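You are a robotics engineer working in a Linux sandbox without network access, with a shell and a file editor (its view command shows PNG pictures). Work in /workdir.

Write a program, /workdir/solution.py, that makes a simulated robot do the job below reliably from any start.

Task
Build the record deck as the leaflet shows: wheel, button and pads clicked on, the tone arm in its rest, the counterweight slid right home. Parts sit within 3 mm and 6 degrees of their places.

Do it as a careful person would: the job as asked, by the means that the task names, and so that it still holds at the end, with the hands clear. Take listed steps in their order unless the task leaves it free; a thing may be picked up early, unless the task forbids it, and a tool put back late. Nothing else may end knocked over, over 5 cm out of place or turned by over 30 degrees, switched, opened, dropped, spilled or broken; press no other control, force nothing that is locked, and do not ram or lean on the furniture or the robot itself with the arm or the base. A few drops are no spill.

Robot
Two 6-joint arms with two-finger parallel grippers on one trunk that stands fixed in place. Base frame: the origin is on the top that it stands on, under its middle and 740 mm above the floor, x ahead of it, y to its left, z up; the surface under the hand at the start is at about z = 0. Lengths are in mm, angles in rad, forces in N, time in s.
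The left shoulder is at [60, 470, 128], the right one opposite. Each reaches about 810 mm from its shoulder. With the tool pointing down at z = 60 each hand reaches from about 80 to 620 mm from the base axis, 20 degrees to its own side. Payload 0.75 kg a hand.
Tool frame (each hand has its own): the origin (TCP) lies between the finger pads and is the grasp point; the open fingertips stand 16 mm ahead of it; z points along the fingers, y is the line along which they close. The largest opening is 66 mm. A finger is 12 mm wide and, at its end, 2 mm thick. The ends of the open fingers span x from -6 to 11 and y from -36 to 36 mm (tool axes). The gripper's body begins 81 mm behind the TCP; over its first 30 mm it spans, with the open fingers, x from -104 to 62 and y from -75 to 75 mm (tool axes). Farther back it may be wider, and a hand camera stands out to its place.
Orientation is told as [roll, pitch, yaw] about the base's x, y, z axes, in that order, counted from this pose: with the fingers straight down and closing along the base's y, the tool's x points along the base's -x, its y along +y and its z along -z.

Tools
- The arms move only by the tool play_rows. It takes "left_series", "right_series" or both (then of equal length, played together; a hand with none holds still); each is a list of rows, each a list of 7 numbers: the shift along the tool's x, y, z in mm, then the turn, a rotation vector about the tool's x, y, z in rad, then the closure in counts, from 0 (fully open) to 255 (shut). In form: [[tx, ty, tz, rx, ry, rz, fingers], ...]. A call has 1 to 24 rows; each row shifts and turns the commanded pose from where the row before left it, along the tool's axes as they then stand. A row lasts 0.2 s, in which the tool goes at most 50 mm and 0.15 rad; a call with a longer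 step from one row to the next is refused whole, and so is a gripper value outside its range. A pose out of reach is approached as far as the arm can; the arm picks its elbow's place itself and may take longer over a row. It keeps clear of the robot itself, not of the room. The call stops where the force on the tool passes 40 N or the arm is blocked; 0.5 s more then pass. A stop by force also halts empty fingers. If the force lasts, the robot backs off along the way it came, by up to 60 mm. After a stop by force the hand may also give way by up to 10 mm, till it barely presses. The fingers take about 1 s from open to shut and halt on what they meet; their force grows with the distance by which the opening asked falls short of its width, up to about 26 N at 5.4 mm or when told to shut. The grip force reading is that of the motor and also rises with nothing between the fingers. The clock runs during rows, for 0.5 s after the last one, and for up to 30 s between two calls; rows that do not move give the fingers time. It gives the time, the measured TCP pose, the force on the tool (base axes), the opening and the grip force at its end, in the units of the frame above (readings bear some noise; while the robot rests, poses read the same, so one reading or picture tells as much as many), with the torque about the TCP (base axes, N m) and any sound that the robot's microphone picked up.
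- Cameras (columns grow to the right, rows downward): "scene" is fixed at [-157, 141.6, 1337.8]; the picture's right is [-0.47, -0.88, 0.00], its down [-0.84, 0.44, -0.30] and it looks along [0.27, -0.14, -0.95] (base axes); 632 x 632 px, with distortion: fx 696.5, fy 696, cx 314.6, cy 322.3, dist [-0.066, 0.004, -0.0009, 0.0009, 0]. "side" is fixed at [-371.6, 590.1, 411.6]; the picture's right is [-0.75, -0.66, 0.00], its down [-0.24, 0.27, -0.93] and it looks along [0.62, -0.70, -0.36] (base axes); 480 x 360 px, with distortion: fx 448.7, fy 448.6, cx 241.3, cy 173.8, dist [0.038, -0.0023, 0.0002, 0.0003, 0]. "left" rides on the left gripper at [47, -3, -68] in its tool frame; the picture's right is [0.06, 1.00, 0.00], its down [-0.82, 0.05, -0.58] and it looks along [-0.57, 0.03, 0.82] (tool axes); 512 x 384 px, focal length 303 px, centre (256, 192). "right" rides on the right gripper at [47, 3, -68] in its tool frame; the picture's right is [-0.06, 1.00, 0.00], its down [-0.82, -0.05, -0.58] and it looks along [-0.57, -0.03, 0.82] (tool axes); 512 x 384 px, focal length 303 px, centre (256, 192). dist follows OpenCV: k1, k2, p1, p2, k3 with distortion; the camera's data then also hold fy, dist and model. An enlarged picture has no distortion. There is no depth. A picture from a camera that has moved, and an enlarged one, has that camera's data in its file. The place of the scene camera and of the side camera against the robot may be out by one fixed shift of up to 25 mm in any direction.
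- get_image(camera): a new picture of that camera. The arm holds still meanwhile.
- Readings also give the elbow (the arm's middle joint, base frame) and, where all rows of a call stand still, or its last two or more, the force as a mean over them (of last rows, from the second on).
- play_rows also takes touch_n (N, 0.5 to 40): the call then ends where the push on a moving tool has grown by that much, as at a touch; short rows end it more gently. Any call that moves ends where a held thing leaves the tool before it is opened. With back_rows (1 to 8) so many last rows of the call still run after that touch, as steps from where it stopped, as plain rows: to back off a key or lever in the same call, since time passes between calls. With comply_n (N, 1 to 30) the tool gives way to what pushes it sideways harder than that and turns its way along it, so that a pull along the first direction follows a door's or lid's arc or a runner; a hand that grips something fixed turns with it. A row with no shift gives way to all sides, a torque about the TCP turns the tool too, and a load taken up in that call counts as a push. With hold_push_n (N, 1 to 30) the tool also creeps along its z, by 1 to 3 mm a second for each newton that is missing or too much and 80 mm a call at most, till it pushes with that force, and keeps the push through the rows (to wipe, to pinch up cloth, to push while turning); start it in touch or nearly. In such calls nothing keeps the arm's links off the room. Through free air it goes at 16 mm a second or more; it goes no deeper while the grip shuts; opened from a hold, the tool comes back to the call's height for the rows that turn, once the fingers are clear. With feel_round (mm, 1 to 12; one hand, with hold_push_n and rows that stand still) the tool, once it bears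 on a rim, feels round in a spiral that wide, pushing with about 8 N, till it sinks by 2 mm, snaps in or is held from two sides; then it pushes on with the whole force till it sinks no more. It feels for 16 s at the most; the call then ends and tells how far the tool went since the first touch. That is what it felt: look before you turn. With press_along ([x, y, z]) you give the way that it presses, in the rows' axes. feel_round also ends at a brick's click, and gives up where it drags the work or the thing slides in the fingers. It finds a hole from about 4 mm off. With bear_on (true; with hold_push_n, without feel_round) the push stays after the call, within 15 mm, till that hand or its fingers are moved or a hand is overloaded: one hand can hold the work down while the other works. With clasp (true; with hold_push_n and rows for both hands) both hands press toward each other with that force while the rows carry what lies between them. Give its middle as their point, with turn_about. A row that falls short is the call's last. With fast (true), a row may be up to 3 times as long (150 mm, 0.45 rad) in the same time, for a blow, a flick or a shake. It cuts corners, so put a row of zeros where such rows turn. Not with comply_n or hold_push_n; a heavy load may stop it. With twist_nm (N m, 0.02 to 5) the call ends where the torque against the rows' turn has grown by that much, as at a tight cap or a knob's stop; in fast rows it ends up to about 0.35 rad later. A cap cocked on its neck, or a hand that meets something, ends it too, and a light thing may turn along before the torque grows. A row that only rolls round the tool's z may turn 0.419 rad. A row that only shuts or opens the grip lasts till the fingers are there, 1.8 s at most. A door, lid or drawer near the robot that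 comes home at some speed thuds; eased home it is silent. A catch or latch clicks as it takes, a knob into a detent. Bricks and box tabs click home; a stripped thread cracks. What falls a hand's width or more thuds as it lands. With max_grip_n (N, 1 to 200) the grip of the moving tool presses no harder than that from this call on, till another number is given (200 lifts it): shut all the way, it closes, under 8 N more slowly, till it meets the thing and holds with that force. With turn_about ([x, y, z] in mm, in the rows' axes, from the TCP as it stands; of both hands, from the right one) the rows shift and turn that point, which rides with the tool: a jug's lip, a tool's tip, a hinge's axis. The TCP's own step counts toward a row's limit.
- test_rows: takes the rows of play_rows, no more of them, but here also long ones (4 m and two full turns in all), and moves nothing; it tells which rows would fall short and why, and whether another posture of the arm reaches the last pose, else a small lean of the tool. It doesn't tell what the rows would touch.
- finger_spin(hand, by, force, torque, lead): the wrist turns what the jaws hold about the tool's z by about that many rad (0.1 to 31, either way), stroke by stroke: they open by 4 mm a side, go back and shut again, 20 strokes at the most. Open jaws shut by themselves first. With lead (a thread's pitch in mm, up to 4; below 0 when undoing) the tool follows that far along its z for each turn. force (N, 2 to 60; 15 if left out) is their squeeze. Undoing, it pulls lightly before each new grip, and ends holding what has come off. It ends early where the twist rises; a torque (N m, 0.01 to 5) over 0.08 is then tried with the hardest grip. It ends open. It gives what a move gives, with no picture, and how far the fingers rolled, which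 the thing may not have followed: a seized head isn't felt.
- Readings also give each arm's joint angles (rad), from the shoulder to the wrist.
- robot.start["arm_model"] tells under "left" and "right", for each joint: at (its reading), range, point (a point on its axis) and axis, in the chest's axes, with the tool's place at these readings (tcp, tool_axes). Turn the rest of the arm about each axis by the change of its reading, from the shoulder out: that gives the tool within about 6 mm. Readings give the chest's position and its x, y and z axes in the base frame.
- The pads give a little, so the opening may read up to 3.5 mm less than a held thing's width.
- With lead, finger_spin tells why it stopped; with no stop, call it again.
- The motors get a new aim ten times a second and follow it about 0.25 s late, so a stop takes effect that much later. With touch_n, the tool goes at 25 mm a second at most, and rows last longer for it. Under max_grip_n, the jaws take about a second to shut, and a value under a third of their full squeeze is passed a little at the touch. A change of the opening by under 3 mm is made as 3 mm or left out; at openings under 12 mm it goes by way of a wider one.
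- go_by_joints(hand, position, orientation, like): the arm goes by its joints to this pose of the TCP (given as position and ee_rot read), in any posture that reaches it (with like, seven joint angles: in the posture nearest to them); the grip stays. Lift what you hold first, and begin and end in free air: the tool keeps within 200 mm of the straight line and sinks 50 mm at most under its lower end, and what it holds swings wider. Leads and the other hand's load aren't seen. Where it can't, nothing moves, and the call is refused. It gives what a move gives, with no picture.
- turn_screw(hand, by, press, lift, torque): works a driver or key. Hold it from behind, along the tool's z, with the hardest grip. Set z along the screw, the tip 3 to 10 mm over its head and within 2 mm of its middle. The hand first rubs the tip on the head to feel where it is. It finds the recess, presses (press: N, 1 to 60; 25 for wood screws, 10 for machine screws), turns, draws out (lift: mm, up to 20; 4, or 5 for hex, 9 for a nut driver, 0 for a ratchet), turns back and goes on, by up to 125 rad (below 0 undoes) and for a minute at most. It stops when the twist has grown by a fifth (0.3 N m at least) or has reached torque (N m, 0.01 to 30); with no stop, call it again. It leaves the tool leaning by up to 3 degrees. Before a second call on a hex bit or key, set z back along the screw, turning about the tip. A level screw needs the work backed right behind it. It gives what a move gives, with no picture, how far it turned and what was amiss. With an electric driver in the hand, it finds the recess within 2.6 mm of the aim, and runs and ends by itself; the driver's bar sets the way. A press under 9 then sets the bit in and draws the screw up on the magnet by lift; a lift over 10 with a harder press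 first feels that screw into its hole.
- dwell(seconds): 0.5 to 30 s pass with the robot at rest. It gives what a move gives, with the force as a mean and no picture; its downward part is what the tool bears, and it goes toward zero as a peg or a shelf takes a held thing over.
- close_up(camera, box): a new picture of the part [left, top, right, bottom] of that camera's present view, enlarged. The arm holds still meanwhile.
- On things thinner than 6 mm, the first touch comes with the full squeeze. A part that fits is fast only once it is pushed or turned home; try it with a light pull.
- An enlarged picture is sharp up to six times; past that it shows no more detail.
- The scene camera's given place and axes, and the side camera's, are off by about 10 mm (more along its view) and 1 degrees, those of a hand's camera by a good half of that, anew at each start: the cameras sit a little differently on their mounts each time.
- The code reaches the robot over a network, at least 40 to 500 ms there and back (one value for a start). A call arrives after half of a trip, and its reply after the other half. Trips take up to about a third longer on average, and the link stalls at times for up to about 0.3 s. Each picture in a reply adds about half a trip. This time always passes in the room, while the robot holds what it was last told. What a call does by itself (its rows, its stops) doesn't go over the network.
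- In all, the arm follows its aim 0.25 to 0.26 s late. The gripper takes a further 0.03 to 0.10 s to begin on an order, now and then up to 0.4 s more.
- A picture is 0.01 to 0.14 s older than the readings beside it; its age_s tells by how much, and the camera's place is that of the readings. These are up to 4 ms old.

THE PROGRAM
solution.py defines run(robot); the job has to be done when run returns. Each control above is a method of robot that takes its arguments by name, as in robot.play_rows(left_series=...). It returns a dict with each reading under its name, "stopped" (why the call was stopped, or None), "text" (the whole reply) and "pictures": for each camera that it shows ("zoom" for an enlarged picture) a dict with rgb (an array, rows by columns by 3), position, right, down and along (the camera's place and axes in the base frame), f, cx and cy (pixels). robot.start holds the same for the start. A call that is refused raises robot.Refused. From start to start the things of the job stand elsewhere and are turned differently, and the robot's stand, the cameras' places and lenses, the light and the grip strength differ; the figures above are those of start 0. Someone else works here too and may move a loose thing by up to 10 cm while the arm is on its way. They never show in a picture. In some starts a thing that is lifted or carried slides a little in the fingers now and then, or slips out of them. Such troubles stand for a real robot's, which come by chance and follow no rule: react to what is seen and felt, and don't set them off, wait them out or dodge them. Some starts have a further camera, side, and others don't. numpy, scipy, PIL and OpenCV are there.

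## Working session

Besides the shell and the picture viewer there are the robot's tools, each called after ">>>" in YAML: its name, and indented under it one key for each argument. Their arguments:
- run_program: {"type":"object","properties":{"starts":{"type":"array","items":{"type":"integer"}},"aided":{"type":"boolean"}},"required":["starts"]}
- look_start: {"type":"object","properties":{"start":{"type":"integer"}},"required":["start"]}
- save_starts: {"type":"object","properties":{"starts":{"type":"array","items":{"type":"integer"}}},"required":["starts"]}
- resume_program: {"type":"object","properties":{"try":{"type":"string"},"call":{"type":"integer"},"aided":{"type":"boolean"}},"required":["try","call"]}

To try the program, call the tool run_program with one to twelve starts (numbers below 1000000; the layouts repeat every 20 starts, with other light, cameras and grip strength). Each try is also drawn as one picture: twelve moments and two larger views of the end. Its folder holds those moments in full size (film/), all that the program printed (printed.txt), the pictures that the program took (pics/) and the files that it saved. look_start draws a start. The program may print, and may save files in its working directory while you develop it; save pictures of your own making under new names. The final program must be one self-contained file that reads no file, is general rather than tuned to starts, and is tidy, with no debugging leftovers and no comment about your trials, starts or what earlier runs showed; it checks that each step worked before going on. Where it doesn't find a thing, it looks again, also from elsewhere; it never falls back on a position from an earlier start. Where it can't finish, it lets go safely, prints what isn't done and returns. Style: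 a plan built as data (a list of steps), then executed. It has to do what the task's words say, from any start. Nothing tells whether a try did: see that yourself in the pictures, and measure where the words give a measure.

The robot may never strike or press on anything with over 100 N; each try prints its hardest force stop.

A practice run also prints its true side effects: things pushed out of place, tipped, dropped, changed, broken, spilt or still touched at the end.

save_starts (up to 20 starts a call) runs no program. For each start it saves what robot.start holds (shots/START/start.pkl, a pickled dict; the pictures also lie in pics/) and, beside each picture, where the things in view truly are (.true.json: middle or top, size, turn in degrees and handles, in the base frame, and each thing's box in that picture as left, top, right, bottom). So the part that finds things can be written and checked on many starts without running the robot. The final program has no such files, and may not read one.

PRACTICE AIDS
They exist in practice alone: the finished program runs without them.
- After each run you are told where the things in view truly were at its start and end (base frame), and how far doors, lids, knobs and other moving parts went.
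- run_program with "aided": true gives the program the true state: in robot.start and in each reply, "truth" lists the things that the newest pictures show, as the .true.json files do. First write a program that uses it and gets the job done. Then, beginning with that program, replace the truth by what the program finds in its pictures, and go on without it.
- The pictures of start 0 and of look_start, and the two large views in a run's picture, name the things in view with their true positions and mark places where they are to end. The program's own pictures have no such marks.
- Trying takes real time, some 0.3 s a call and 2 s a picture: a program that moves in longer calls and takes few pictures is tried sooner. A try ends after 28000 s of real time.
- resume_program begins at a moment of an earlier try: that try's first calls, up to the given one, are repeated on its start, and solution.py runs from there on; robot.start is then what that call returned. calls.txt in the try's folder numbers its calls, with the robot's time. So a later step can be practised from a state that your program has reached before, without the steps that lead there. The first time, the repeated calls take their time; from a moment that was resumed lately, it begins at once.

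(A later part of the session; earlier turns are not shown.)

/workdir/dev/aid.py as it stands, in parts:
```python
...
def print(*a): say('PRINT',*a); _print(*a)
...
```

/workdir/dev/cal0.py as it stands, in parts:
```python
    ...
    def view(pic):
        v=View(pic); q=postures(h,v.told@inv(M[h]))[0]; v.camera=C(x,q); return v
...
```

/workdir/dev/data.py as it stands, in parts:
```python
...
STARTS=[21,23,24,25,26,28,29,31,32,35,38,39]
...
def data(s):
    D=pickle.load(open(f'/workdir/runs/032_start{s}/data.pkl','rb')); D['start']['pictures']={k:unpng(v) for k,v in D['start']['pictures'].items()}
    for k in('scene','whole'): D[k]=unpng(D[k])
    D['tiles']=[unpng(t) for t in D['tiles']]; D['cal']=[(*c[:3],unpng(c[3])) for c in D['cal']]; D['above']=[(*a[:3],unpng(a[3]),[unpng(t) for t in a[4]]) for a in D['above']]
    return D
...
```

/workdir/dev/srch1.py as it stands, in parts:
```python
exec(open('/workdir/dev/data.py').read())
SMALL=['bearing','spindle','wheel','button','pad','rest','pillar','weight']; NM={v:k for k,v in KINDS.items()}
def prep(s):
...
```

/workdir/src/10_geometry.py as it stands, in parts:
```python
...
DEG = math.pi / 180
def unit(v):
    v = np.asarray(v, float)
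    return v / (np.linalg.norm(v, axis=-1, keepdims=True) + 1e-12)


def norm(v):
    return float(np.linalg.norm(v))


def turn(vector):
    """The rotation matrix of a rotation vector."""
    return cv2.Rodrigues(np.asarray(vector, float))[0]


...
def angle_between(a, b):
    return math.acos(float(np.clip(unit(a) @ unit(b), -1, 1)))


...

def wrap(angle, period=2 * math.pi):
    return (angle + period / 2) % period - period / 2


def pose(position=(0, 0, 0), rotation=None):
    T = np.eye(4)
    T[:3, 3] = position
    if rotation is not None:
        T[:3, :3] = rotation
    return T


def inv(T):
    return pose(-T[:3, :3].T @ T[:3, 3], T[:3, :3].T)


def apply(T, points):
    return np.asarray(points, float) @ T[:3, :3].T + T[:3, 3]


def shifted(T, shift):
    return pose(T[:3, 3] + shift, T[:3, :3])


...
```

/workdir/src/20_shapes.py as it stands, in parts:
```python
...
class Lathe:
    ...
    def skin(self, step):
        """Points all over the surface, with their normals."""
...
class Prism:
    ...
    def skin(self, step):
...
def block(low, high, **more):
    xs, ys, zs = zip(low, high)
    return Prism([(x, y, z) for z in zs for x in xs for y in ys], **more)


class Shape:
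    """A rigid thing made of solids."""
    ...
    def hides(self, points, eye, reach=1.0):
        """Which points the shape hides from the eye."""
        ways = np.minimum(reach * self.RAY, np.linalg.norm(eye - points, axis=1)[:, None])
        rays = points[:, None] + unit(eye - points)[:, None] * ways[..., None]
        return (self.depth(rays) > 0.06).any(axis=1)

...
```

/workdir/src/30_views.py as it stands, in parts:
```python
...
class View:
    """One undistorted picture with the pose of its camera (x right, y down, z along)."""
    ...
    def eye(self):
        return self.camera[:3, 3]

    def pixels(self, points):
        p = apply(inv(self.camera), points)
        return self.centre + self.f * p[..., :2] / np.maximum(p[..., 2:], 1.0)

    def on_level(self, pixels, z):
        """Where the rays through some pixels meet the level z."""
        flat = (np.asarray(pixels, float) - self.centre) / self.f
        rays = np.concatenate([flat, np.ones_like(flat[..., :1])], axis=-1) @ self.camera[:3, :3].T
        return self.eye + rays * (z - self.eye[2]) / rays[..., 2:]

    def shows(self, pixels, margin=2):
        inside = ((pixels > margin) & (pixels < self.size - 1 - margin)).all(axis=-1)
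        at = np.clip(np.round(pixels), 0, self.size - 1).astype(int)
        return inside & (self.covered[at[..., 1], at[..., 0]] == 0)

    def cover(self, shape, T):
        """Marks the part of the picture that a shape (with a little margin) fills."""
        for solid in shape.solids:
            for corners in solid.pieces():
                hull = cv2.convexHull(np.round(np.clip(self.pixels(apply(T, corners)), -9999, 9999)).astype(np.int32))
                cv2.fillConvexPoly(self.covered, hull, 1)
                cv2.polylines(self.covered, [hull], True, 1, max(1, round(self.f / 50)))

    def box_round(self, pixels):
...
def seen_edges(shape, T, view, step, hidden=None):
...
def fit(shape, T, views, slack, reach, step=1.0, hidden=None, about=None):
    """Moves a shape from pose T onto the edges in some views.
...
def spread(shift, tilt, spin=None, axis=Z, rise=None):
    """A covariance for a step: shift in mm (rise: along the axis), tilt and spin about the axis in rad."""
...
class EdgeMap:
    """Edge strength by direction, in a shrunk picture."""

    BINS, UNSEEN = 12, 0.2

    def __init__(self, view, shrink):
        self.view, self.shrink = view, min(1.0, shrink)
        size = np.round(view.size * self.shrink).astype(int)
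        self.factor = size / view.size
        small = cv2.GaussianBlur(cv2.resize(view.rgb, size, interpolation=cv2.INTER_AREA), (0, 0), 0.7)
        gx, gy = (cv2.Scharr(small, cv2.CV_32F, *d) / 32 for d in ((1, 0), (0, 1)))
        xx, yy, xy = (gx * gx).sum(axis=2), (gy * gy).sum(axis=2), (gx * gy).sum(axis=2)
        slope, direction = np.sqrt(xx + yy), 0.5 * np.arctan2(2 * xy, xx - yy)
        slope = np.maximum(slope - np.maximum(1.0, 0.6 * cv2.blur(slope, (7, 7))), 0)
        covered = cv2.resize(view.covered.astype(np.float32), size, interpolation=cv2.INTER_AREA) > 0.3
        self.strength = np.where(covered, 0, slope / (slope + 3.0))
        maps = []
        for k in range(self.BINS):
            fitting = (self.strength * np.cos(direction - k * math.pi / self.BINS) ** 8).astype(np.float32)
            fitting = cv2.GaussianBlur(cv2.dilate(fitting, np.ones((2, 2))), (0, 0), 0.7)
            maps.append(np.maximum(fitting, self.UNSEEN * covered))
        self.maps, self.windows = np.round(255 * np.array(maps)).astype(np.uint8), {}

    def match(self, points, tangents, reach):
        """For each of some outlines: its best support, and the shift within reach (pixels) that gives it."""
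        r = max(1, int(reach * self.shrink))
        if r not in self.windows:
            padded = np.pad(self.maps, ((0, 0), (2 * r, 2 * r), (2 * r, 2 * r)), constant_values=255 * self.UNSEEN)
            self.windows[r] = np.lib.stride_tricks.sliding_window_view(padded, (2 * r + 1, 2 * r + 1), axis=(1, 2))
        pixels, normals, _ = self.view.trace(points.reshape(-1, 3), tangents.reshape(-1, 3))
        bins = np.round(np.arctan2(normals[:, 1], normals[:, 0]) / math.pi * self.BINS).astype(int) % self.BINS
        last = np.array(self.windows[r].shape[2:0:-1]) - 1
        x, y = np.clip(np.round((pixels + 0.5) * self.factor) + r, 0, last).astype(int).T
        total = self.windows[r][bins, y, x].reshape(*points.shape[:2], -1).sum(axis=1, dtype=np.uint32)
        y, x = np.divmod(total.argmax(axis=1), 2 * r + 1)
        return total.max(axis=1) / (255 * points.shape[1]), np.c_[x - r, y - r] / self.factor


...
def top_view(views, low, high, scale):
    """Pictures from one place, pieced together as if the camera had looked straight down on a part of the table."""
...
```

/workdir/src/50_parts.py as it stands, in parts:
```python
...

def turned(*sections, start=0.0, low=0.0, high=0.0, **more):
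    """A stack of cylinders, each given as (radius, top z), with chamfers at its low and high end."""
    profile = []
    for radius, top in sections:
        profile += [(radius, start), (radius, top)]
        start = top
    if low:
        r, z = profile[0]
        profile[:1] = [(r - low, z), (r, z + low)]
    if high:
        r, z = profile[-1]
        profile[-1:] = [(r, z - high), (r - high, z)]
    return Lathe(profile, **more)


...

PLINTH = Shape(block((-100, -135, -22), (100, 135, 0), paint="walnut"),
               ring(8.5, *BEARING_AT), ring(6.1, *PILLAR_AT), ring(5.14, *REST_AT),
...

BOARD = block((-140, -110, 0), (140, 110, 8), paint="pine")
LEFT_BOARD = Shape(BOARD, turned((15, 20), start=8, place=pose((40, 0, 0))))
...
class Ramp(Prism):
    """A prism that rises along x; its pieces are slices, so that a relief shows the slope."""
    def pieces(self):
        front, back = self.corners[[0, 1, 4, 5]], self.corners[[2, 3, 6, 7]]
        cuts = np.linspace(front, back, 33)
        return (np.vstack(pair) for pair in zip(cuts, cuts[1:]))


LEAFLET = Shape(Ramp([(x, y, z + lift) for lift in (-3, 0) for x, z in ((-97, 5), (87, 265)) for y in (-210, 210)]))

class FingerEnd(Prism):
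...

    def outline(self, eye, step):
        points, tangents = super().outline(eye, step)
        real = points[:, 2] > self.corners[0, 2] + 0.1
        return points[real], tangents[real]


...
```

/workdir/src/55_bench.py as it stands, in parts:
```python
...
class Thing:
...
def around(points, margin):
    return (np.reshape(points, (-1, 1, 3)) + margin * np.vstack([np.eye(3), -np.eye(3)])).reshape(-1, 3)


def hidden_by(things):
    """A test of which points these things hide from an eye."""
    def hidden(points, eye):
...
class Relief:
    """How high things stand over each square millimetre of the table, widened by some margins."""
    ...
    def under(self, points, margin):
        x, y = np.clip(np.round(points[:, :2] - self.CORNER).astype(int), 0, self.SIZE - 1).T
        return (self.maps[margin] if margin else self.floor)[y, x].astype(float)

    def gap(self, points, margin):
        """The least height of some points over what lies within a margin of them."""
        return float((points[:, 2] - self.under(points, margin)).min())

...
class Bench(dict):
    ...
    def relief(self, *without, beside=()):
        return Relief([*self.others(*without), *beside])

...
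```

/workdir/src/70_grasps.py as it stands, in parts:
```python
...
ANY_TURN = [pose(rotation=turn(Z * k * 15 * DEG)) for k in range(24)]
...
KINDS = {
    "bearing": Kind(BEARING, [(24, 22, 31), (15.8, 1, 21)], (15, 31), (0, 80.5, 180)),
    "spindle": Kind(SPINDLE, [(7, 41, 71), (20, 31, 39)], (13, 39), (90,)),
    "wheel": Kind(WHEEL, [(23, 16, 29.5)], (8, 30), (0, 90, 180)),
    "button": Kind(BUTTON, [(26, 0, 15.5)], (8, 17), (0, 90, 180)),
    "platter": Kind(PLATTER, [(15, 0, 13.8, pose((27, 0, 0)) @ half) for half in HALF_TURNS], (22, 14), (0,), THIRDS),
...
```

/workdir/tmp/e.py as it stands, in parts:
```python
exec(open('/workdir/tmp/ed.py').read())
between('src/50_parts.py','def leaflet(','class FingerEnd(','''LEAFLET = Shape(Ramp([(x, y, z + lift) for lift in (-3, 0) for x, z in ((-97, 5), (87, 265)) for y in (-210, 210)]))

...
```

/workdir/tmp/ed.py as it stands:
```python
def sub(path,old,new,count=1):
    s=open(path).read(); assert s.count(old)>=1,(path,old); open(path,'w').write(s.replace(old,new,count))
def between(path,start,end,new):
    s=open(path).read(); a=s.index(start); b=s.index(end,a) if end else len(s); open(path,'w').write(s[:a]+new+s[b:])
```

View /workdir/tmp/o.png

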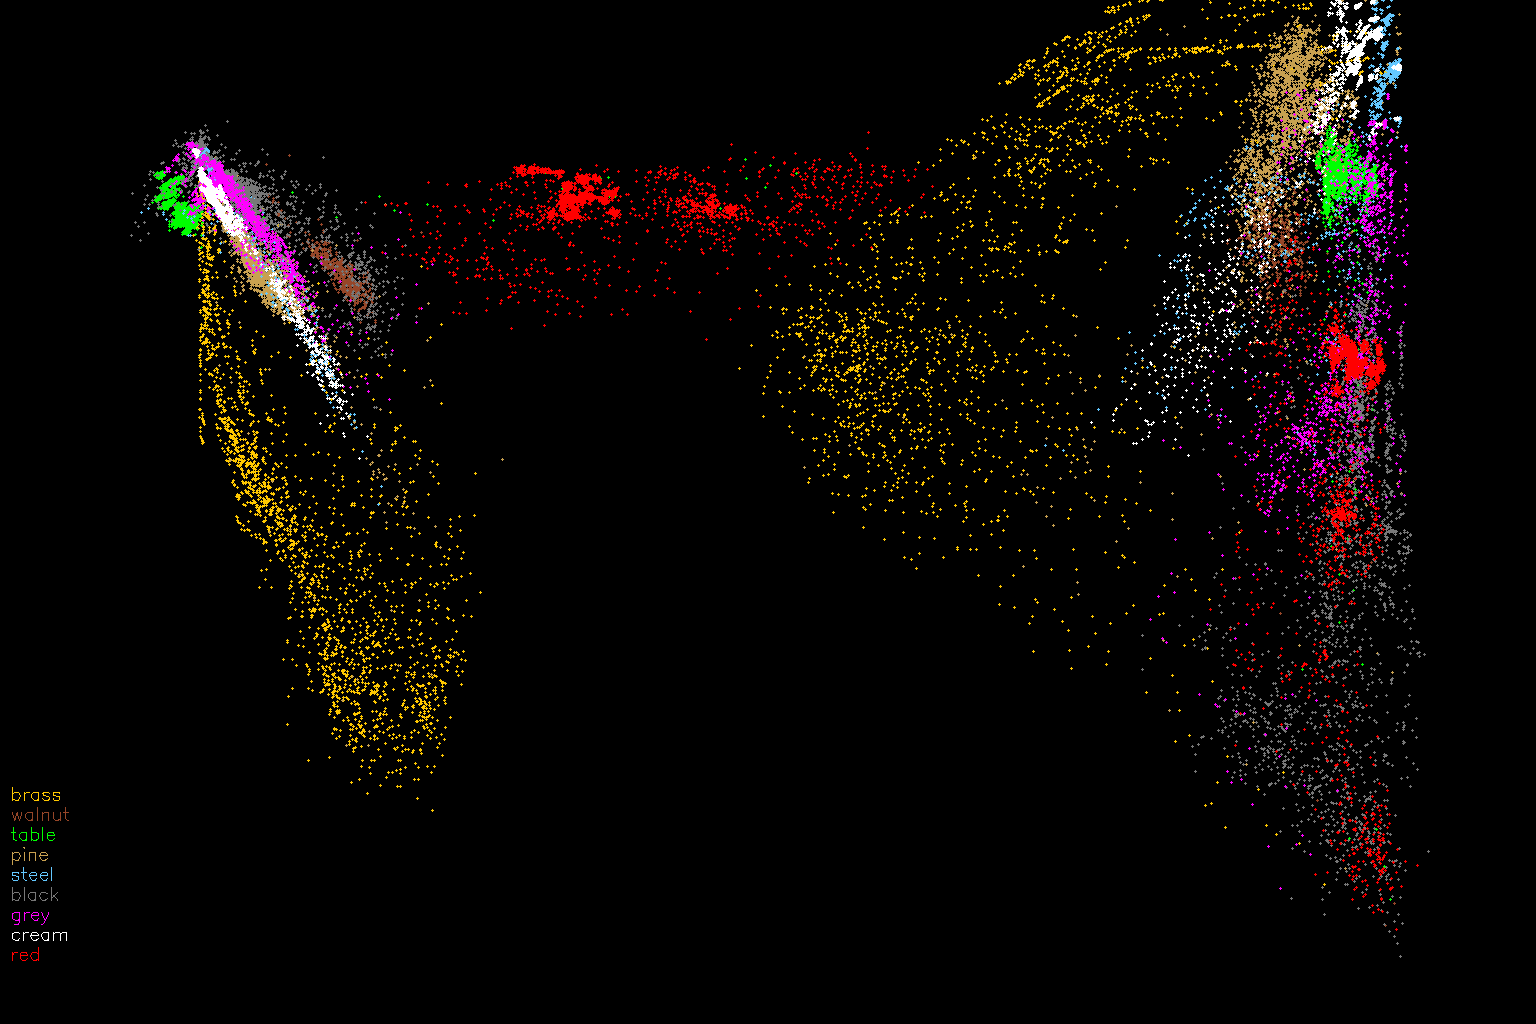

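```bash
cd /workdir && cat > tmp/v2.py <<'E'
exec(open('/workdir/dev/data.py').read())
ims=[]
for s in STARTS:
    D=data(s); v=top_view([View(D['whole'])],np.array([-50,-600]),np.array([800,600]),.42)
    ims.append(v.rgb[:,:,::-1].astype(np.uint8).copy()); cv2.putText(ims[-1],'%d %s'%(s,v.eye.round()),(4,14),0,.45,(0,255,255),1)
cv2.imwrite('tmp/o.png',np.vstack([np.hstack(ims[i:i+3]) for i in range(0,12,3)]))
E
python3 tmp/v2.py
```

```text
(no output)
```

View /workdir/tmp/o.png

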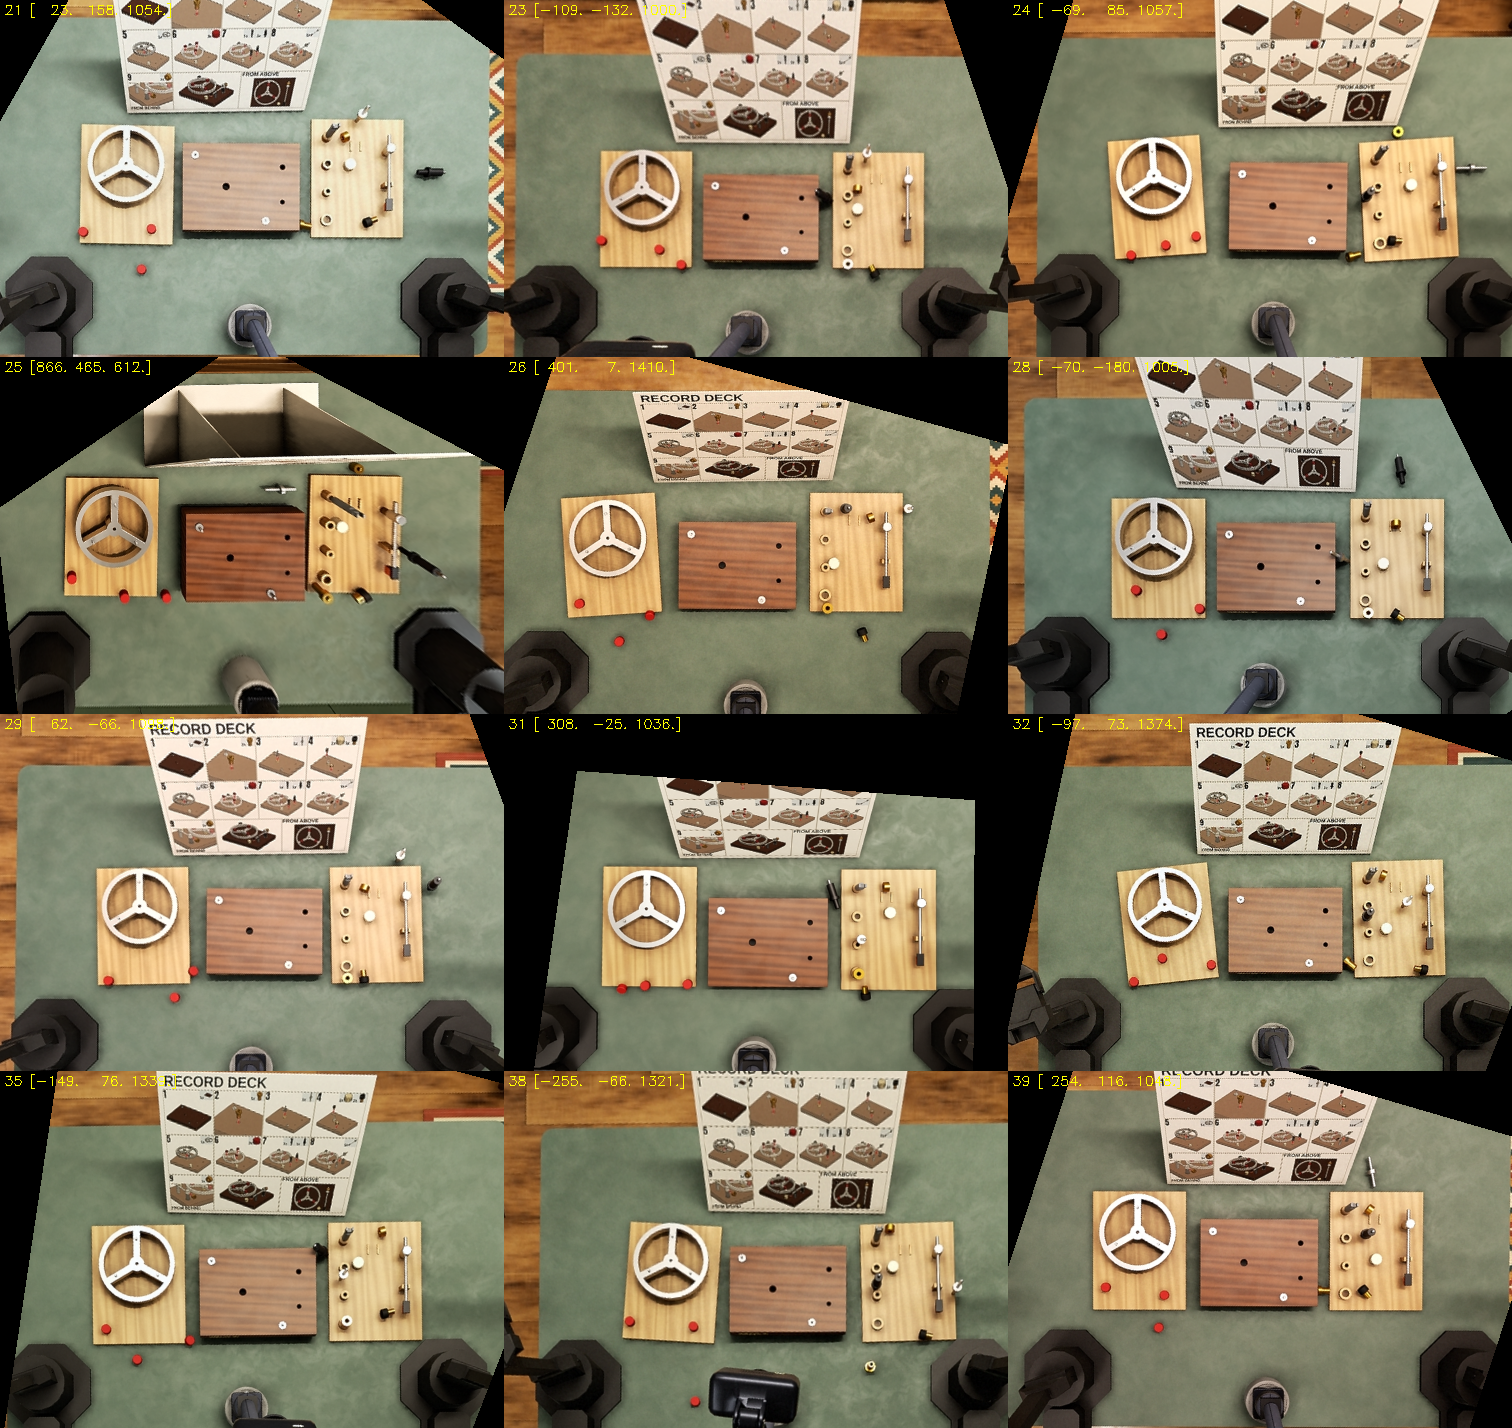

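```bash
cd /workdir && cp -r src src_bak_ctx8 && python3 - <<'E'
exec(open('/workdir/tmp/ed.py').read())
sub('src/50_parts.py',"""LEAFLET = Shape(Ramp([(x, y, z + lift) for lift in (-3, 0) for x, z in ((-97, 5), (87, 265)) for y in (-210, 210)]))""",
"""LEAFLET = Shape(Ramp([(x, y, z + lift) for lift in (-3, 0) for x, z in ((-97, 5), (87, 265)) for y in (-210, 210)]),
                block((-97, -210, 0), (97, 210, 2)))""")
sub('src/30_views.py','''    def cover(self, shape, T):
        """Marks the part of the picture that a shape (with a little margin) fills."""
        for solid in shape.solids:
            for corners in solid.pieces():
                hull = cv2.convexHull(np.round(np.clip(self.pixels(apply(T, corners)), -9999, 9999)).astype(np.int32))
                cv2.fillConvexPoly(self.covered, hull, 1)
                cv2.polylines(self.covered, [hull], True, 1, max(1, round(self.f / 50)))
''','''    def filled_by(self, shape, T, margin=0):
        """The pixels that a shape fills, with a margin round them."""
        filled = np.zeros_like(self.covered)
        for solid in shape.solids:
            for corners in solid.pieces():
                hull = cv2.convexHull(np.round(np.clip(self.pixels(apply(T, corners)), -9999, 9999)).astype(np.int32))
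                cv2.fillConvexPoly(filled, hull, 1)
                cv2.polylines(filled, [hull], True, 1, max(1, round(2 * margin)))
        return filled > 0

    def cover(self, shape, T):
        self.covered |= self.filled_by(shape, T, self.f / 100)
''')
sub('src/10_geometry.py','''def wrap(''','''def ramp(values, low, high):
    return np.clip((values - low) / (high - low), 0, 1)


def wrap(''')
E
cat > tmp/p2.py <<'E'
__name__='x'; exec(open('/workdir/dev/srch1.py').read())
def paints_in(view, things):
    r, g, b = cv2.split(np.log(cv2.GaussianBlur(view.rgb, (0, 0), 0.8) + 6))
    tone, ground = np.dstack([r - g, g - b, g]), np.zeros_like(view.covered)
    for k, thing in enumerate(sorted(things, key=lambda t: t.corners[:, 2].max()), 1):
        ground[view.filled_by(thing.shape, thing.T)] = k
    usual = tone.copy()
    for k in np.unique(ground[view.covered == 0]):
        usual[ground == k] = np.median(tone[(ground == k) & (view.covered == 0)], axis=0)
    warm, yellow, light = cv2.split(tone - (0, 0, np.median(g[view.covered == 0])))
    warmer, yellower, _ = cv2.split(tone - usual)
    red = ramp(warm, 0.7, 1.0) * ramp(warm - yellow, 0.2, 0.5)
    brass = ramp(yellow - warm, 0.35, 0.55) * ramp(yellow, 0.35, 0.5)
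    plain = 1 - np.maximum(red, brass)
    strange = ramp(np.hypot(warmer, yellower), 0.06, 0.14) * ramp(warm + yellow, 0.55, 0.35)
    return dict(red=red, brass=brass, black=plain * ramp(light, -0.5, -1.0), steel=strange, grey=strange * ramp(light, 0.3, 0), cream=strange * ramp(light, 0, 0.3))
ims=[]
for s in map(int,sys.argv[1:]):
    D,th,big,views=prep(s); row=[]
    for v in views[1:]:
        P=paints_in(v,big); c=dict(red=(0,0,255),brass=(0,200,255),black=(200,0,0),grey=(0,120,0),cream=(255,255,255))
        im=sum(P[k][...,None]*np.array(c[k]) for k in c)*(v.covered[...,None]==0)+40*v.covered[...,None]
        row+=[v.rgb[:,:,::-1],im]
    ims.append(cv2.resize(np.clip(np.hstack(row),0,255).astype(np.uint8),(1536,384),interpolation=cv2.INTER_AREA))
cv2.imwrite('tmp/o.png',np.vstack(ims))
E
python3 tmp/p2.py 21 24 28 39
```

```text
(no output)
```

View /workdir/tmp/o.png

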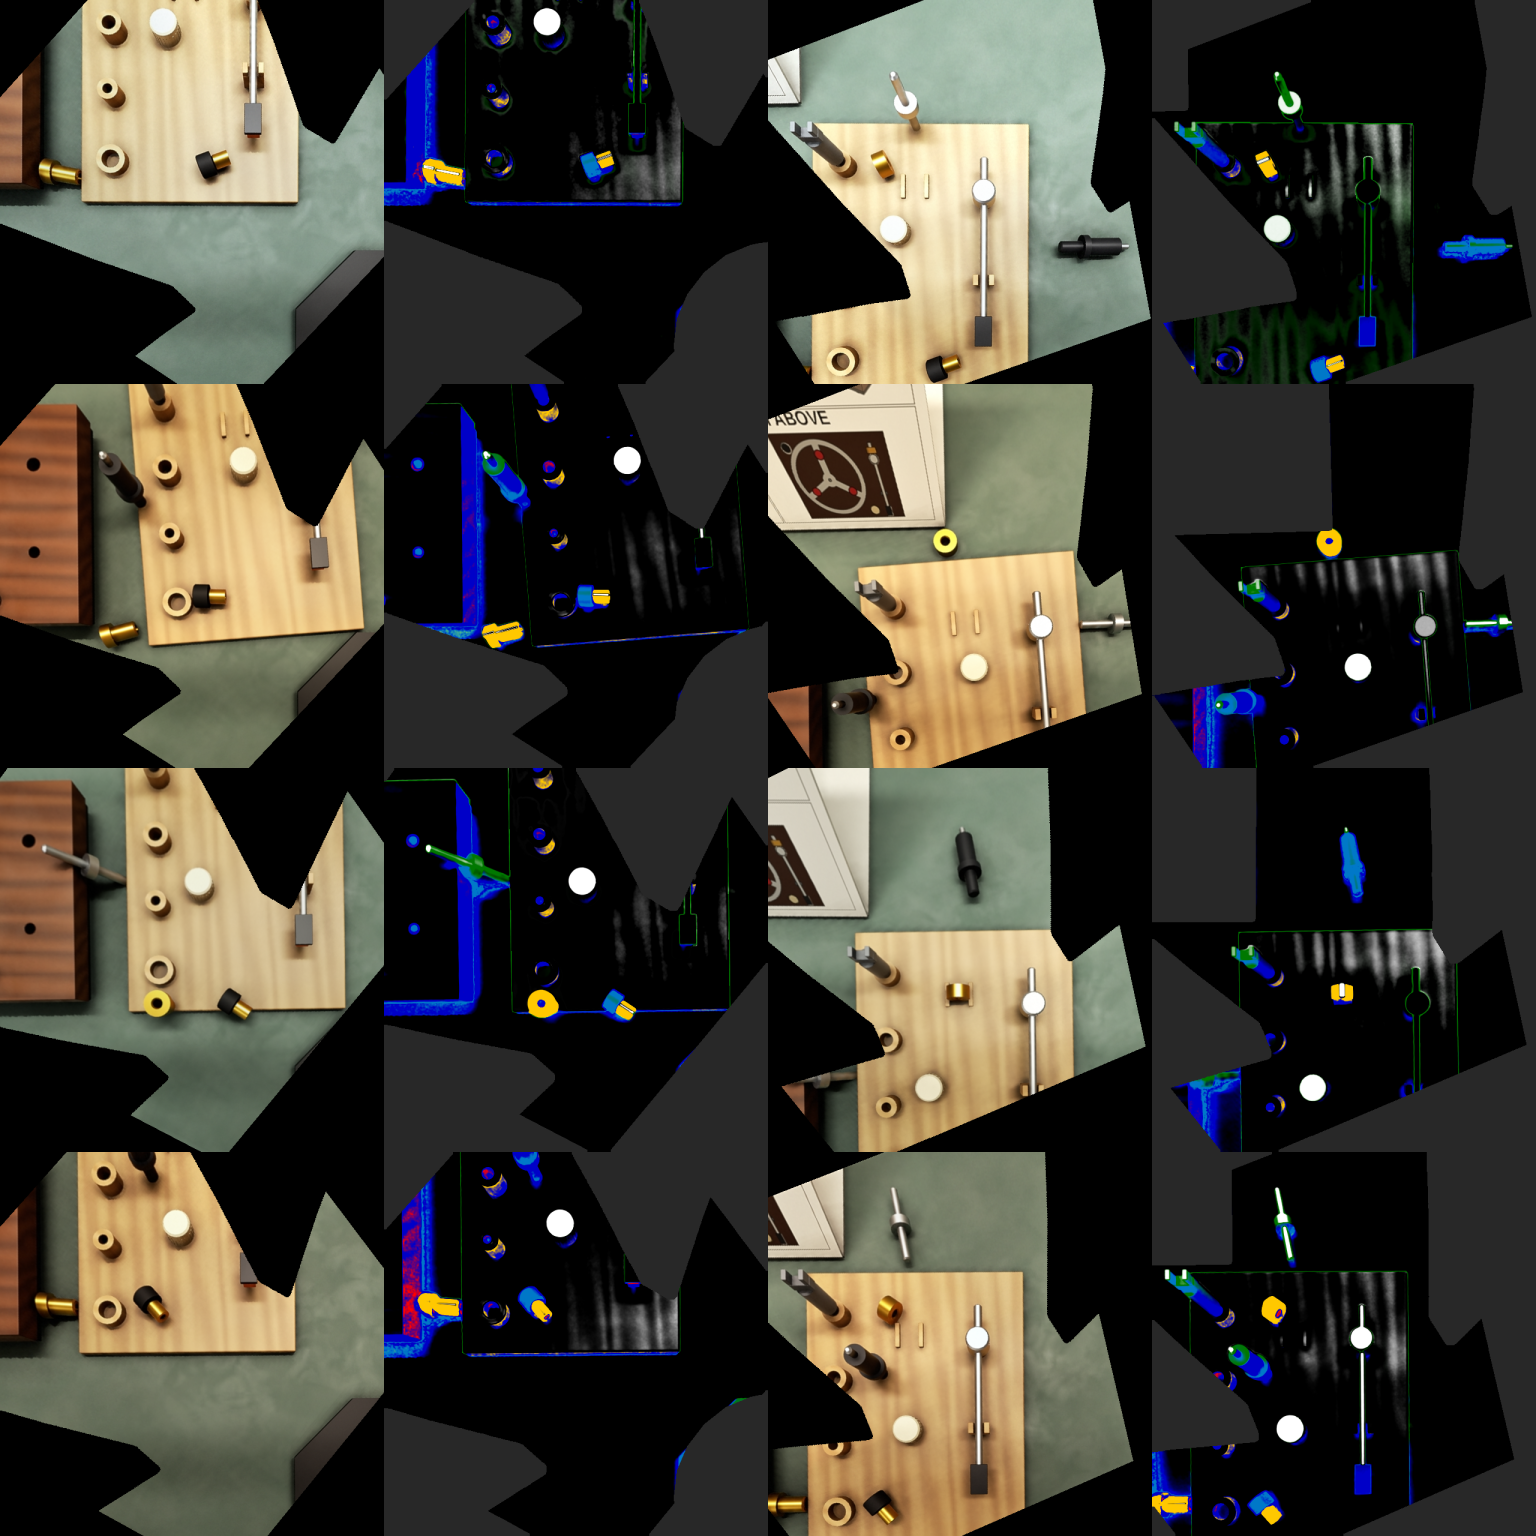

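```bash
cd /workdir && python3 - <<'E'
exec(open('/workdir/tmp/ed.py').read())
sub('src/30_views.py','''    """Edge strength by direction, in a shrunk picture."""

    BINS, UNSEEN = 12, 0.2

    def __init__(self, view, shrink):''','''    """Edge strength by direction, in a shrunk picture; maps of some paints may follow as further layers."""

    BINS, UNSEEN = 12, 0.2

    def __init__(self, view, shrink, paints=()):''')
sub('src/30_views.py','''            fitting = cv2.GaussianBlur(cv2.dilate(fitting, np.ones((2, 2))), (0, 0), 0.7)
            maps.append(np.maximum(fitting, self.UNSEEN * covered))
        self.maps, self.windows = np.round(255 * np.array(maps)).astype(np.uint8), {}

    def match(self, points, tangents, reach):
        """For each of some outlines: its best support, and the shift within reach (pixels) that gives it."""''',
'''            maps.append(cv2.GaussianBlur(cv2.dilate(fitting, np.ones((2, 2))), (0, 0), 0.7))
        maps += [cv2.resize(paint, size, interpolation=cv2.INTER_AREA) * ~covered for paint in paints]
        self.maps, self.windows = np.round(255 * np.maximum(maps, self.UNSEEN * covered)).astype(np.uint8), {}

    def match(self, points, tangents, reach, paints=-1):
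        """For each of some outlines: its best support, and the shift within reach (pixels) that gives it.

        Points for which a paint's number is given lie on a face, not on an edge.
        """''')
sub('src/30_views.py','''        last = np.array(self.windows[r].shape[2:0:-1]) - 1''','''        bins = np.where(np.ravel(paints) < 0, bins, self.BINS + np.ravel(paints))
        last = np.array(self.windows[r].shape[2:0:-1]) - 1''')
sub('src/20_shapes.py','''    def outline(self, eye, step):
        """Points and tangents of the edges that are seen from the eye."""''','''    def painted(self, eye, step):
        """Points of the painted faces that are seen from the eye, the area that each shows, and its paint."""
        skins = [(*solid.skin(step), solid.paint) for solid in self.solids if solid.paint is not None]
        points, normals = (np.vstack([skin[k] for skin in skins]) for k in (0, 1))
        paints = np.concatenate([np.full(len(skin[0]), skin[2]) for skin in skins])
        areas = step ** 2 * (unit(eye - points) * normals).sum(axis=1)
        seen = (areas > 0) & ~self.hides(points, eye)
        return points[seen], areas[seen], paints[seen]

    def outline(self, eye, step):
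        """Points and tangents of the edges that are seen from the eye."""''')
import re
p='src/50_parts.py'; s=open(p).read()
s=s.replace(', paint="walnut"','').replace(', paint="pine"','')
s=re.sub(r'paint="(\w+)"',lambda m:'paint='+m.group(1).upper(),s)
s=s.replace('def turned(','RED, BRASS, BLACK, GREY, CREAM, STEEL = range(6)\n\n\ndef turned(',1)
open(p,'w').write(s)
E
cat > src/72_search.py <<'E'
# ---------------------------------------------------------------- finding loose parts in views from above

Find = collections.namedtuple("Find", "score kind T support paint")
SIGHT_ANGLES = np.arange(0, 181, 5) * DEG


def paints_in(view, things):
    """For each paint, how well (0 to 1) each pixel has it. The neutral ones have to differ from their ground."""
    r, g, b = cv2.split(np.log(cv2.GaussianBlur(view.rgb, (0, 0), 0.8) + 6))
    warm, yellow, light = r - g, g - b, g - np.median(g[view.covered == 0])
    ground, strange = np.zeros_like(view.covered), np.zeros_like(g)
    for k, thing in enumerate(sorted(things, key=lambda thing: thing.corners[:, 2].max()), 1):
        ground[view.filled_by(thing.shape, thing.T)] = k
    for k in np.unique(ground[view.covered == 0]):
        here = (ground == k) & (view.covered == 0)
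        strange[here] = np.hypot(*(tone[here] - np.median(tone[here]) for tone in (warm, yellow)))
    steel = ramp(strange, 0.07, 0.16) * ramp(warm + yellow, 0.6, 0.35)
    return [ramp(warm, 0.8, 1.1) * ramp(warm - yellow, 0.3, 0.6),
            ramp(yellow - warm, 0.35, 0.6) * ramp(yellow, 0.35, 0.5),
            ramp(light, -0.4, -0.9) * ramp(warm + yellow, 1.3, 0.7),
            np.maximum(steel * ramp(light, 0.5, 0.2), 0.6 * ramp(light, -0.2, -0.6) * ramp(warm + yellow, 1.1, 0.7)),
            steel * ramp(light, -0.1, 0.2),
            steel * ramp(light, -1.2, -0.7)]


@functools.lru_cache(None)
def stencils(kind):
    """A part seen from SIGHT_ANGLES off its axis: points about its middle, tangents, paints, the outline's length."""
    found = []
    for angle in SIGHT_ANGLES:
        eye = kind.middle + turn(Y * angle) @ (330 * Z)
        (edges, tangents), (faces, areas, paints) = kind.shape.outline(eye, 1.0), kind.shape.painted(eye, 2.0)
        on_edges = np.arange(56) * len(edges) // 56
        on_faces = np.searchsorted(np.cumsum(areas), (np.arange(32) + 0.5) / 32 * areas.sum())
        found.append((np.vstack([edges[on_edges], faces[on_faces]]) - kind.middle,
                      np.vstack([tangents[on_edges], np.tile(X, (32, 1))]), np.r_[[-1] * 56, paints[on_faces]], len(edges)))
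    return [np.array(column) for column in zip(*found)]


@functools.lru_cache(None)
def attitudes(kind):
    """Directions that a part's axis may have, and by how much those in which it rests are favoured."""
    pitch = 4.2 / np.linalg.norm(kind.shape.corners - kind.middle, axis=1).max()
    rests = [angle_between(rest[:3, 2], Z) for rest in kind.rests]
    tilts = [(tilt, 1.0) for tilt in {0.0, *rests}] + [(tilt, 0.85) for tilt in np.arange(pitch, math.pi - pitch / 2, pitch)]
    found = [(turn(Z * yaw) @ turn(Y * tilt) @ Z, favour) for tilt, favour in tilts
             for yaw in np.linspace(0, 2 * math.pi, 1 + int(2 * math.pi * math.sin(tilt) / pitch), endpoint=False)]
    return [np.array(column) for column in zip(*found)]


class Search:
    """Looks in some top views for small parts, by the paints and edges that the known things don't explain."""

    def __init__(self, things, views):
        self.things, self.views = list(things), views
        self.hidden, self.relief = hidden_by(things), Relief(things)
        self.paints = {view: paints_in(view, things) for view in views}
        self.maps = [EdgeMap(view, 0.75 * view.eye[2] / view.f, self.paints[view]) for view in views]
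        self.crowds = [self.unexplained(edges) for edges in self.maps]

    def unexplained(self, edges):
        """How densely edges that belong to no known thing lie round each pixel."""
        strength = edges.strength.copy()
        for thing in self.things:
            for pixel in seen_edges(thing.shape, thing.T, edges.view, 1.0)[2]:
                cv2.circle(strength, np.round((pixel + 0.5) * edges.factor - 0.5).astype(int), 2, 0, -1)
        return cv2.GaussianBlur(np.maximum(strength - 0.35, 0), (0, 0), 7)

    def spots(self, kind, edges, crowd):
        """The pixels round which a part's paints and unexplained edges crowd."""
        shown = edges.maps[edges.BINS:].astype(np.float32) / 255
        promise = crowd * np.min([cv2.GaussianBlur(np.maximum(shown[solid.paint] - edges.UNSEEN, 0), (0, 0), 5)
                                  for solid in kind.shape.solids if solid.paint is not None], axis=0)
        for _ in range(5):
            _, most, _, at = cv2.minMaxLoc(promise)
            if most < 0.001:
                return
            cv2.circle(promise, at, 16, 0, -1)
            yield (np.array(at) + 0.5) / edges.factor

    def guesses(self, kind, edges, pixel):
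        """A few unlike poses, with their scores, in which a part matches what is seen near a pixel."""
        view, (axes, favours), (points, tangents, paints, lengths) = edges.view, attitudes(kind), stencils(kind)
        spot = view.on_level(pixel, 15 + self.relief.under(view.on_level(pixel[None], 20), 0)[0])
        sight = unit(view.eye - spot)
        sideways = unit(np.cross(axes, sight))
        frames = np.stack([np.cross(sideways, axes), sideways, axes], axis=1)
        angle = np.round(np.arccos(axes @ sight) / SIGHT_ANGLES[1]).astype(int)
        scale, reach = view.f / (view.eye[2] - spot[2]), max(13, 0.3 * np.ptp(kind.shape.corners[:, 2]))
        supports, shifts = edges.match(spot + points[angle] @ frames, tangents[angle] @ frames, reach * scale, paints[angle])
        scores = favours * np.sqrt(lengths[angle]) * (supports - 0.25)
        for _ in range(3):
            k = scores.argmax()
            middle = spot + view.camera[:3, :2] @ shifts[k] / scale
            yield scores[k], self.dropped(kind, pose(middle, frames[k].T) @ pose(-kind.middle), view)
            scores = np.where(axes @ axes[k] > 0.85, -np.inf, scores)

    def dropped(self, kind, T, view):
        """Pose T, shifted along the line of sight till the part lies on what is under it."""
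        sight = view.eye - apply(T, kind.middle)
        for _ in range(3):
            T = shifted(T, -sight / sight[2] * self.relief.gap(apply(T, kind.shape.corners), 0))
        return T

    def paint_share(self, kind, T, views):
        """How much of what the views would show of a part has its paint."""
        right = whole = 1e-6
        for view in views:
            points, areas, paints = kind.shape.painted(apply(inv(T), view.eye), 2.0)
            pixels = view.pixels(apply(T, points))
            seen = view.shows(pixels) & ~self.hidden(apply(T, points), view.eye)
            x, y = np.round(pixels[seen]).astype(int).T
            right += areas[seen] @ np.array([self.paints[view][paint][at] for paint, at in zip(paints[seen], zip(y, x))])
            whole += areas[seen].sum()
        return right / whole

    def measured(self, kind, T):
        """Fits a part to all views that show it."""
        middle = apply(T, kind.middle)
        views = [view for view in self.views if view.shows(view.pixels(around(middle, 8))).any()]
        spins = ANY_TURN[:1] if kind.is_round else ANY_TURN[:12:3]
        slack = spread(4, 8 * DEG, 1e-4 if kind.is_round else 20 * DEG, T[:3, 2])
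        best = max((fit(kind.shape, T @ spin, views, slack, 3.5, 1.2, self.hidden, middle) for spin in spins),
                   key=lambda f: f.evidence)
        paint = self.paint_share(kind, best.T, views)
        return Find(best.evidence * paint, kind, best.T, best.support, paint)

    def finds(self, kind, count):
        """The most promising places of a kind of part, measured."""
        guesses = [guess for edges, crowd in zip(self.maps, self.crowds) for pixel in self.spots(kind, edges, crowd)
                   for guess in self.guesses(kind, edges, pixel)]
        chosen = []
        for score, T in sorted(guesses, key=lambda guess: -guess[0]):
            if len(chosen) < count and all(norm(apply(T, kind.middle) - apply(other, kind.middle)) > 5
                                           or T[:3, 2] @ other[:3, 2] < 0.95 for _, other in chosen):
                chosen.append((score, T))
        return [(score, self.measured(kind, T)) for score, T in chosen]
E
cat > dev/srch2.py <<'E'
__name__='x'; exec(open('/workdir/dev/srch1.py').read())
for s in map(int,sys.argv[1:]):
    D,th,big,views=prep(s); t0=time.time(); S=Search(big,views); print(s,'init %.1fs'%(time.time()-t0)); 
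    for k in SMALL:
        K=KINDS[k]; tr=[apply(t.T,K.middle) for n,t in th.items() if n.startswith(k)]; out=[]
        for sc,f in S.finds(K,12 if k=='pad' else 7):
            d=min(norm(apply(f.T,K.middle)-m) for m in tr)
            out.append(('*' if d<4 else '+' if d<15 else '')+'%.1f:%.0f/%.0f/%.0f'%(sc,f.score,100*f.support,100*f.paint))
        print('  %-8s'%k,' '.join(out))
    print('  all %.1fs'%(time.time()-t0))
E
python3 dev/srch2.py 21 23 28
```

```text
21 init 0.8s
  bearing  *5.6:78/66/75 +5.3:14/33/70 +4.7:15/32/76 +4.6:39/53/74 *4.5:75/66/75 4.3:14/35/60 4.1:9/35/37
  spindle  6.7:13/40/91 6.7:20/45/90 *6.7:81/75/66 4.6:-25/17/82 4.5:-17/19/75 4.4:-32/16/79 4.4:-33/16/77
  wheel    *7.1:176/72/85 +5.2:6/28/56 +5.1:27/36/58 +4.1:20/34/63 +4.1:6/28/66 4.1:21/43/67 3.6:18/38/61
  button   *7.8:109/60/70 +6.0:16/30/72 *5.7:90/64/68 +5.1:-1/25/58 +4.0:9/30/72 +3.5:15/31/63 3.4:8/35/36
  pad      *8.1:71/69/90 *7.5:75/75/82 *6.1:57/68/93 *6.0:35/50/90 +5.9:46/56/82 *5.8:54/72/81 +5.6:47/56/82 *5.0:30/52/81 *4.7:33/50/90 *3.9:47/75/90 *3.7:72/69/90 +3.7:17/38/71
  rest     6.6:59/48/82 6.4:46/43/78 6.4:62/55/84 6.3:42/46/74 6.2:23/35/73 6.0:48/46/80 5.5:8/34/68
  pillar   *7.4:130/78/94 6.3:46/44/93 +6.2:39/41/92 5.9:19/33/89 5.8:28/39/84 5.8:40/43/89 5.1:2/26/85
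  weight   5.9:26/58/75 5.6:26/58/76 *4.8:48/68/72 4.7:10/33/79 4.6:14/39/72 *4.6:48/68/72 4.1:11/34/77
  all 10.0s
23 init 0.8s
  bearing  *7.7:70/64/97 +7.4:20/33/93 +6.8:52/63/100 5.2:4/26/55 +5.1:37/48/88 4.8:-2/24/58 4.3:8/29/51
  spindle  +6.6:26/39/86 *6.3:67/65/72 +6.2:31/53/88 4.8:-19/19/62 4.8:-24/18/64 4.8:-30/16/70 4.8:-24/16/64
  wheel    +6.0:11/34/83 *5.9:78/62/97 +4.5:21/39/70 4.2:10/40/36 3.9:5/28/36 3.7:-1/24/45 3.3:2/51/5
  button   *8.4:102/54/78 *6.4:91/60/77 +6.1:12/29/79 +6.0:9/28/70 *4.8:56/42/81 +4.7:16/32/70 +4.1:9/29/78
  pad      *8.0:81/74/90 *7.8:77/72/91 +6.4:29/45/93 *6.2:59/72/89 +6.0:19/38/94 *5.8:54/68/90 *4.9:30/48/90 +4.9:15/37/86 +4.3:23/46/94 *3.3:41/74/94 *2.9:33/76/94 +2.5:11/39/77
  rest     5.8:24/35/75 +5.7:15/35/86 *5.6:72/58/75 5.5:17/35/86 5.1:5/27/74 5.0:16/41/76 4.8:17/34/58
  pillar   *5.9:84/60/98 5.5:5/27/89 *5.5:85/60/98 5.3:6/31/69 +5.3:7/28/95 5.2:12/30/95 5.1:-1/25/87
  weight   7.2:28/46/100 6.8:35/52/100 6.5:37/53/100 5.6:28/47/99 *5.3:95/62/82 *5.2:95/62/82 4.5:42/56/100
  all 9.1s
28 init 0.8s
  bearing  *8.2:73/67/97 +7.5:13/31/92 +6.7:59/70/100 +6.7:56/67/100 5.1:10/34/49 +5.0:59/67/100 +4.6:12/33/72
  spindle  *5.6:56/48/72 +5.6:11/31/53 *5.4:24/36/62 +5.3:19/35/54 5.0:-36/11/59 4.7:-34/14/68 4.7:-27/16/61
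  wheel    *6.8:83/70/84 4.4:6/35/34 *4.3:29/47/66 +4.2:9/35/56 *3.8:30/44/75 3.7:7/33/37 3.5:-4/23/57
  button   *8.8:70/46/79 *6.5:56/48/80 *6.5:55/41/81 *6.3:64/45/81 *5.5:44/38/78 +5.1:4/26/72 *4.8:34/38/74
  pad      *8.1:83/74/93 *8.0:68/65/93 *7.9:81/74/91 +6.4:25/44/89 +6.4:23/41/95 *6.3:62/72/94 *6.1:21/43/85 *6.0:60/69/95 *6.0:56/66/96 *4.8:54/58/90 *4.5:46/53/92 +4.1:20/41/70
  rest     6.3:24/35/73 6.3:11/31/80 6.2:27/39/77 6.2:35/41/83 6.0:17/45/82 5.9:41/44/83 5.9:24/36/91
  pillar   +8.9:134/73/99 7.2:8/28/95 6.9:27/35/92 6.0:-10/21/87 5.6:17/38/82 5.5:-1/25/89 4.8:-8/21/87
  weight   7.7:28/46/100 6.9:21/46/100 6.9:33/50/100 6.7:34/51/100 6.4:39/54/100 5.5:35/51/100 +4.7:8/36/60
  all 8.0s
```

```bash
cd /workdir && cat > tmp/mv.py <<'E'
import pickle,glob,numpy as np
for f in sorted(glob.glob('runs/032_*/data.pkl')):
    D=pickle.load(open(f,'rb')); seq=[D['start']['truth'],D['truth'],D['truth_end']]
    for i in (1,2):
        for t in seq[i]:
            c=[u for u in seq[i-1] if u['name']==t['name']]
            if c:
                u=min(c,key=lambda u:np.linalg.norm(np.subtract(u['centre'],t['centre']))); d=np.linalg.norm(np.subtract(u['centre'],t['centre']))
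                if d>3 and len(c)==sum(x['name']==t['name'] for x in seq[i]): print(f,i,t['name'],u['centre'],t['centre'],u['yaw'],t['yaw'],u['tilt'],t['tilt'])
E
python3 tmp/mv.py; grep -il "someone\|moved by" runs/*/* 2>/dev/null | head; ls runs/032_start38 runs/035_start0 | head -40; grep -n "located" runs/*/log.txt | head
```

```text
runs/032_start38:
calls.pkl
calls.txt
data.pkl
film
film.png
log.txt
pics
printed.txt
solution.py

runs/035_start0:
calls.pkl
calls.txt
film
film.png
log.txt
pics
printed.txt
solution.py
v001_lying.jpg
v001_lying.pkl
v002_bearing_confirm.jpg
v002_bearing_confirm.pkl
v003_bearing_inspect.jpg
v003_bearing_inspect.pkl
v004_plinth_refit.jpg
v004_plinth_refit.pkl
v005_bearing_inspect.jpg
v005_bearing_inspect.pkl
v006_bearing_inspect.jpg
v006_bearing_inspect.pkl
v007_driven.jpg
v007_driven.pkl
v008_bearing_standing_out.jpg
v008_bearing_standing_out.pkl
v009_driven.jpg
v009_driven.pkl
v010_bearing_standing_out.jpg
v010_bearing_standing_out.pkl
runs/030_start0/log.txt:22:located bearing [269.1   4.3  28.6]
runs/030_start0/log.txt:51:located bearing [424.2 464.7   0. ]
runs/030_start0/log.txt:56:located wheel [ 114.7 -289.4   12. ]
runs/030_start0/log.txt:61:located wheel [ 140.3 -204.9   12. ]
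runs/030_start0/log.txt:122:located weight [ 361. -268.   20.]
runs/030_start13/log.txt:30:located spindle [264.9  54.8  20.5]
runs/030_start13/log.txt:73:located wheel [ 421.  -498.6   12. ]
runs/030_start13/log.txt:144:located weight [323.3 -77.6  84. ]
runs/033_start0/log.txt:97:located pad 1 [243.9  54.6  69. ]
runs/033_start0/log.txt:137:located pad 1 [244.9  54.6  69. ]
```

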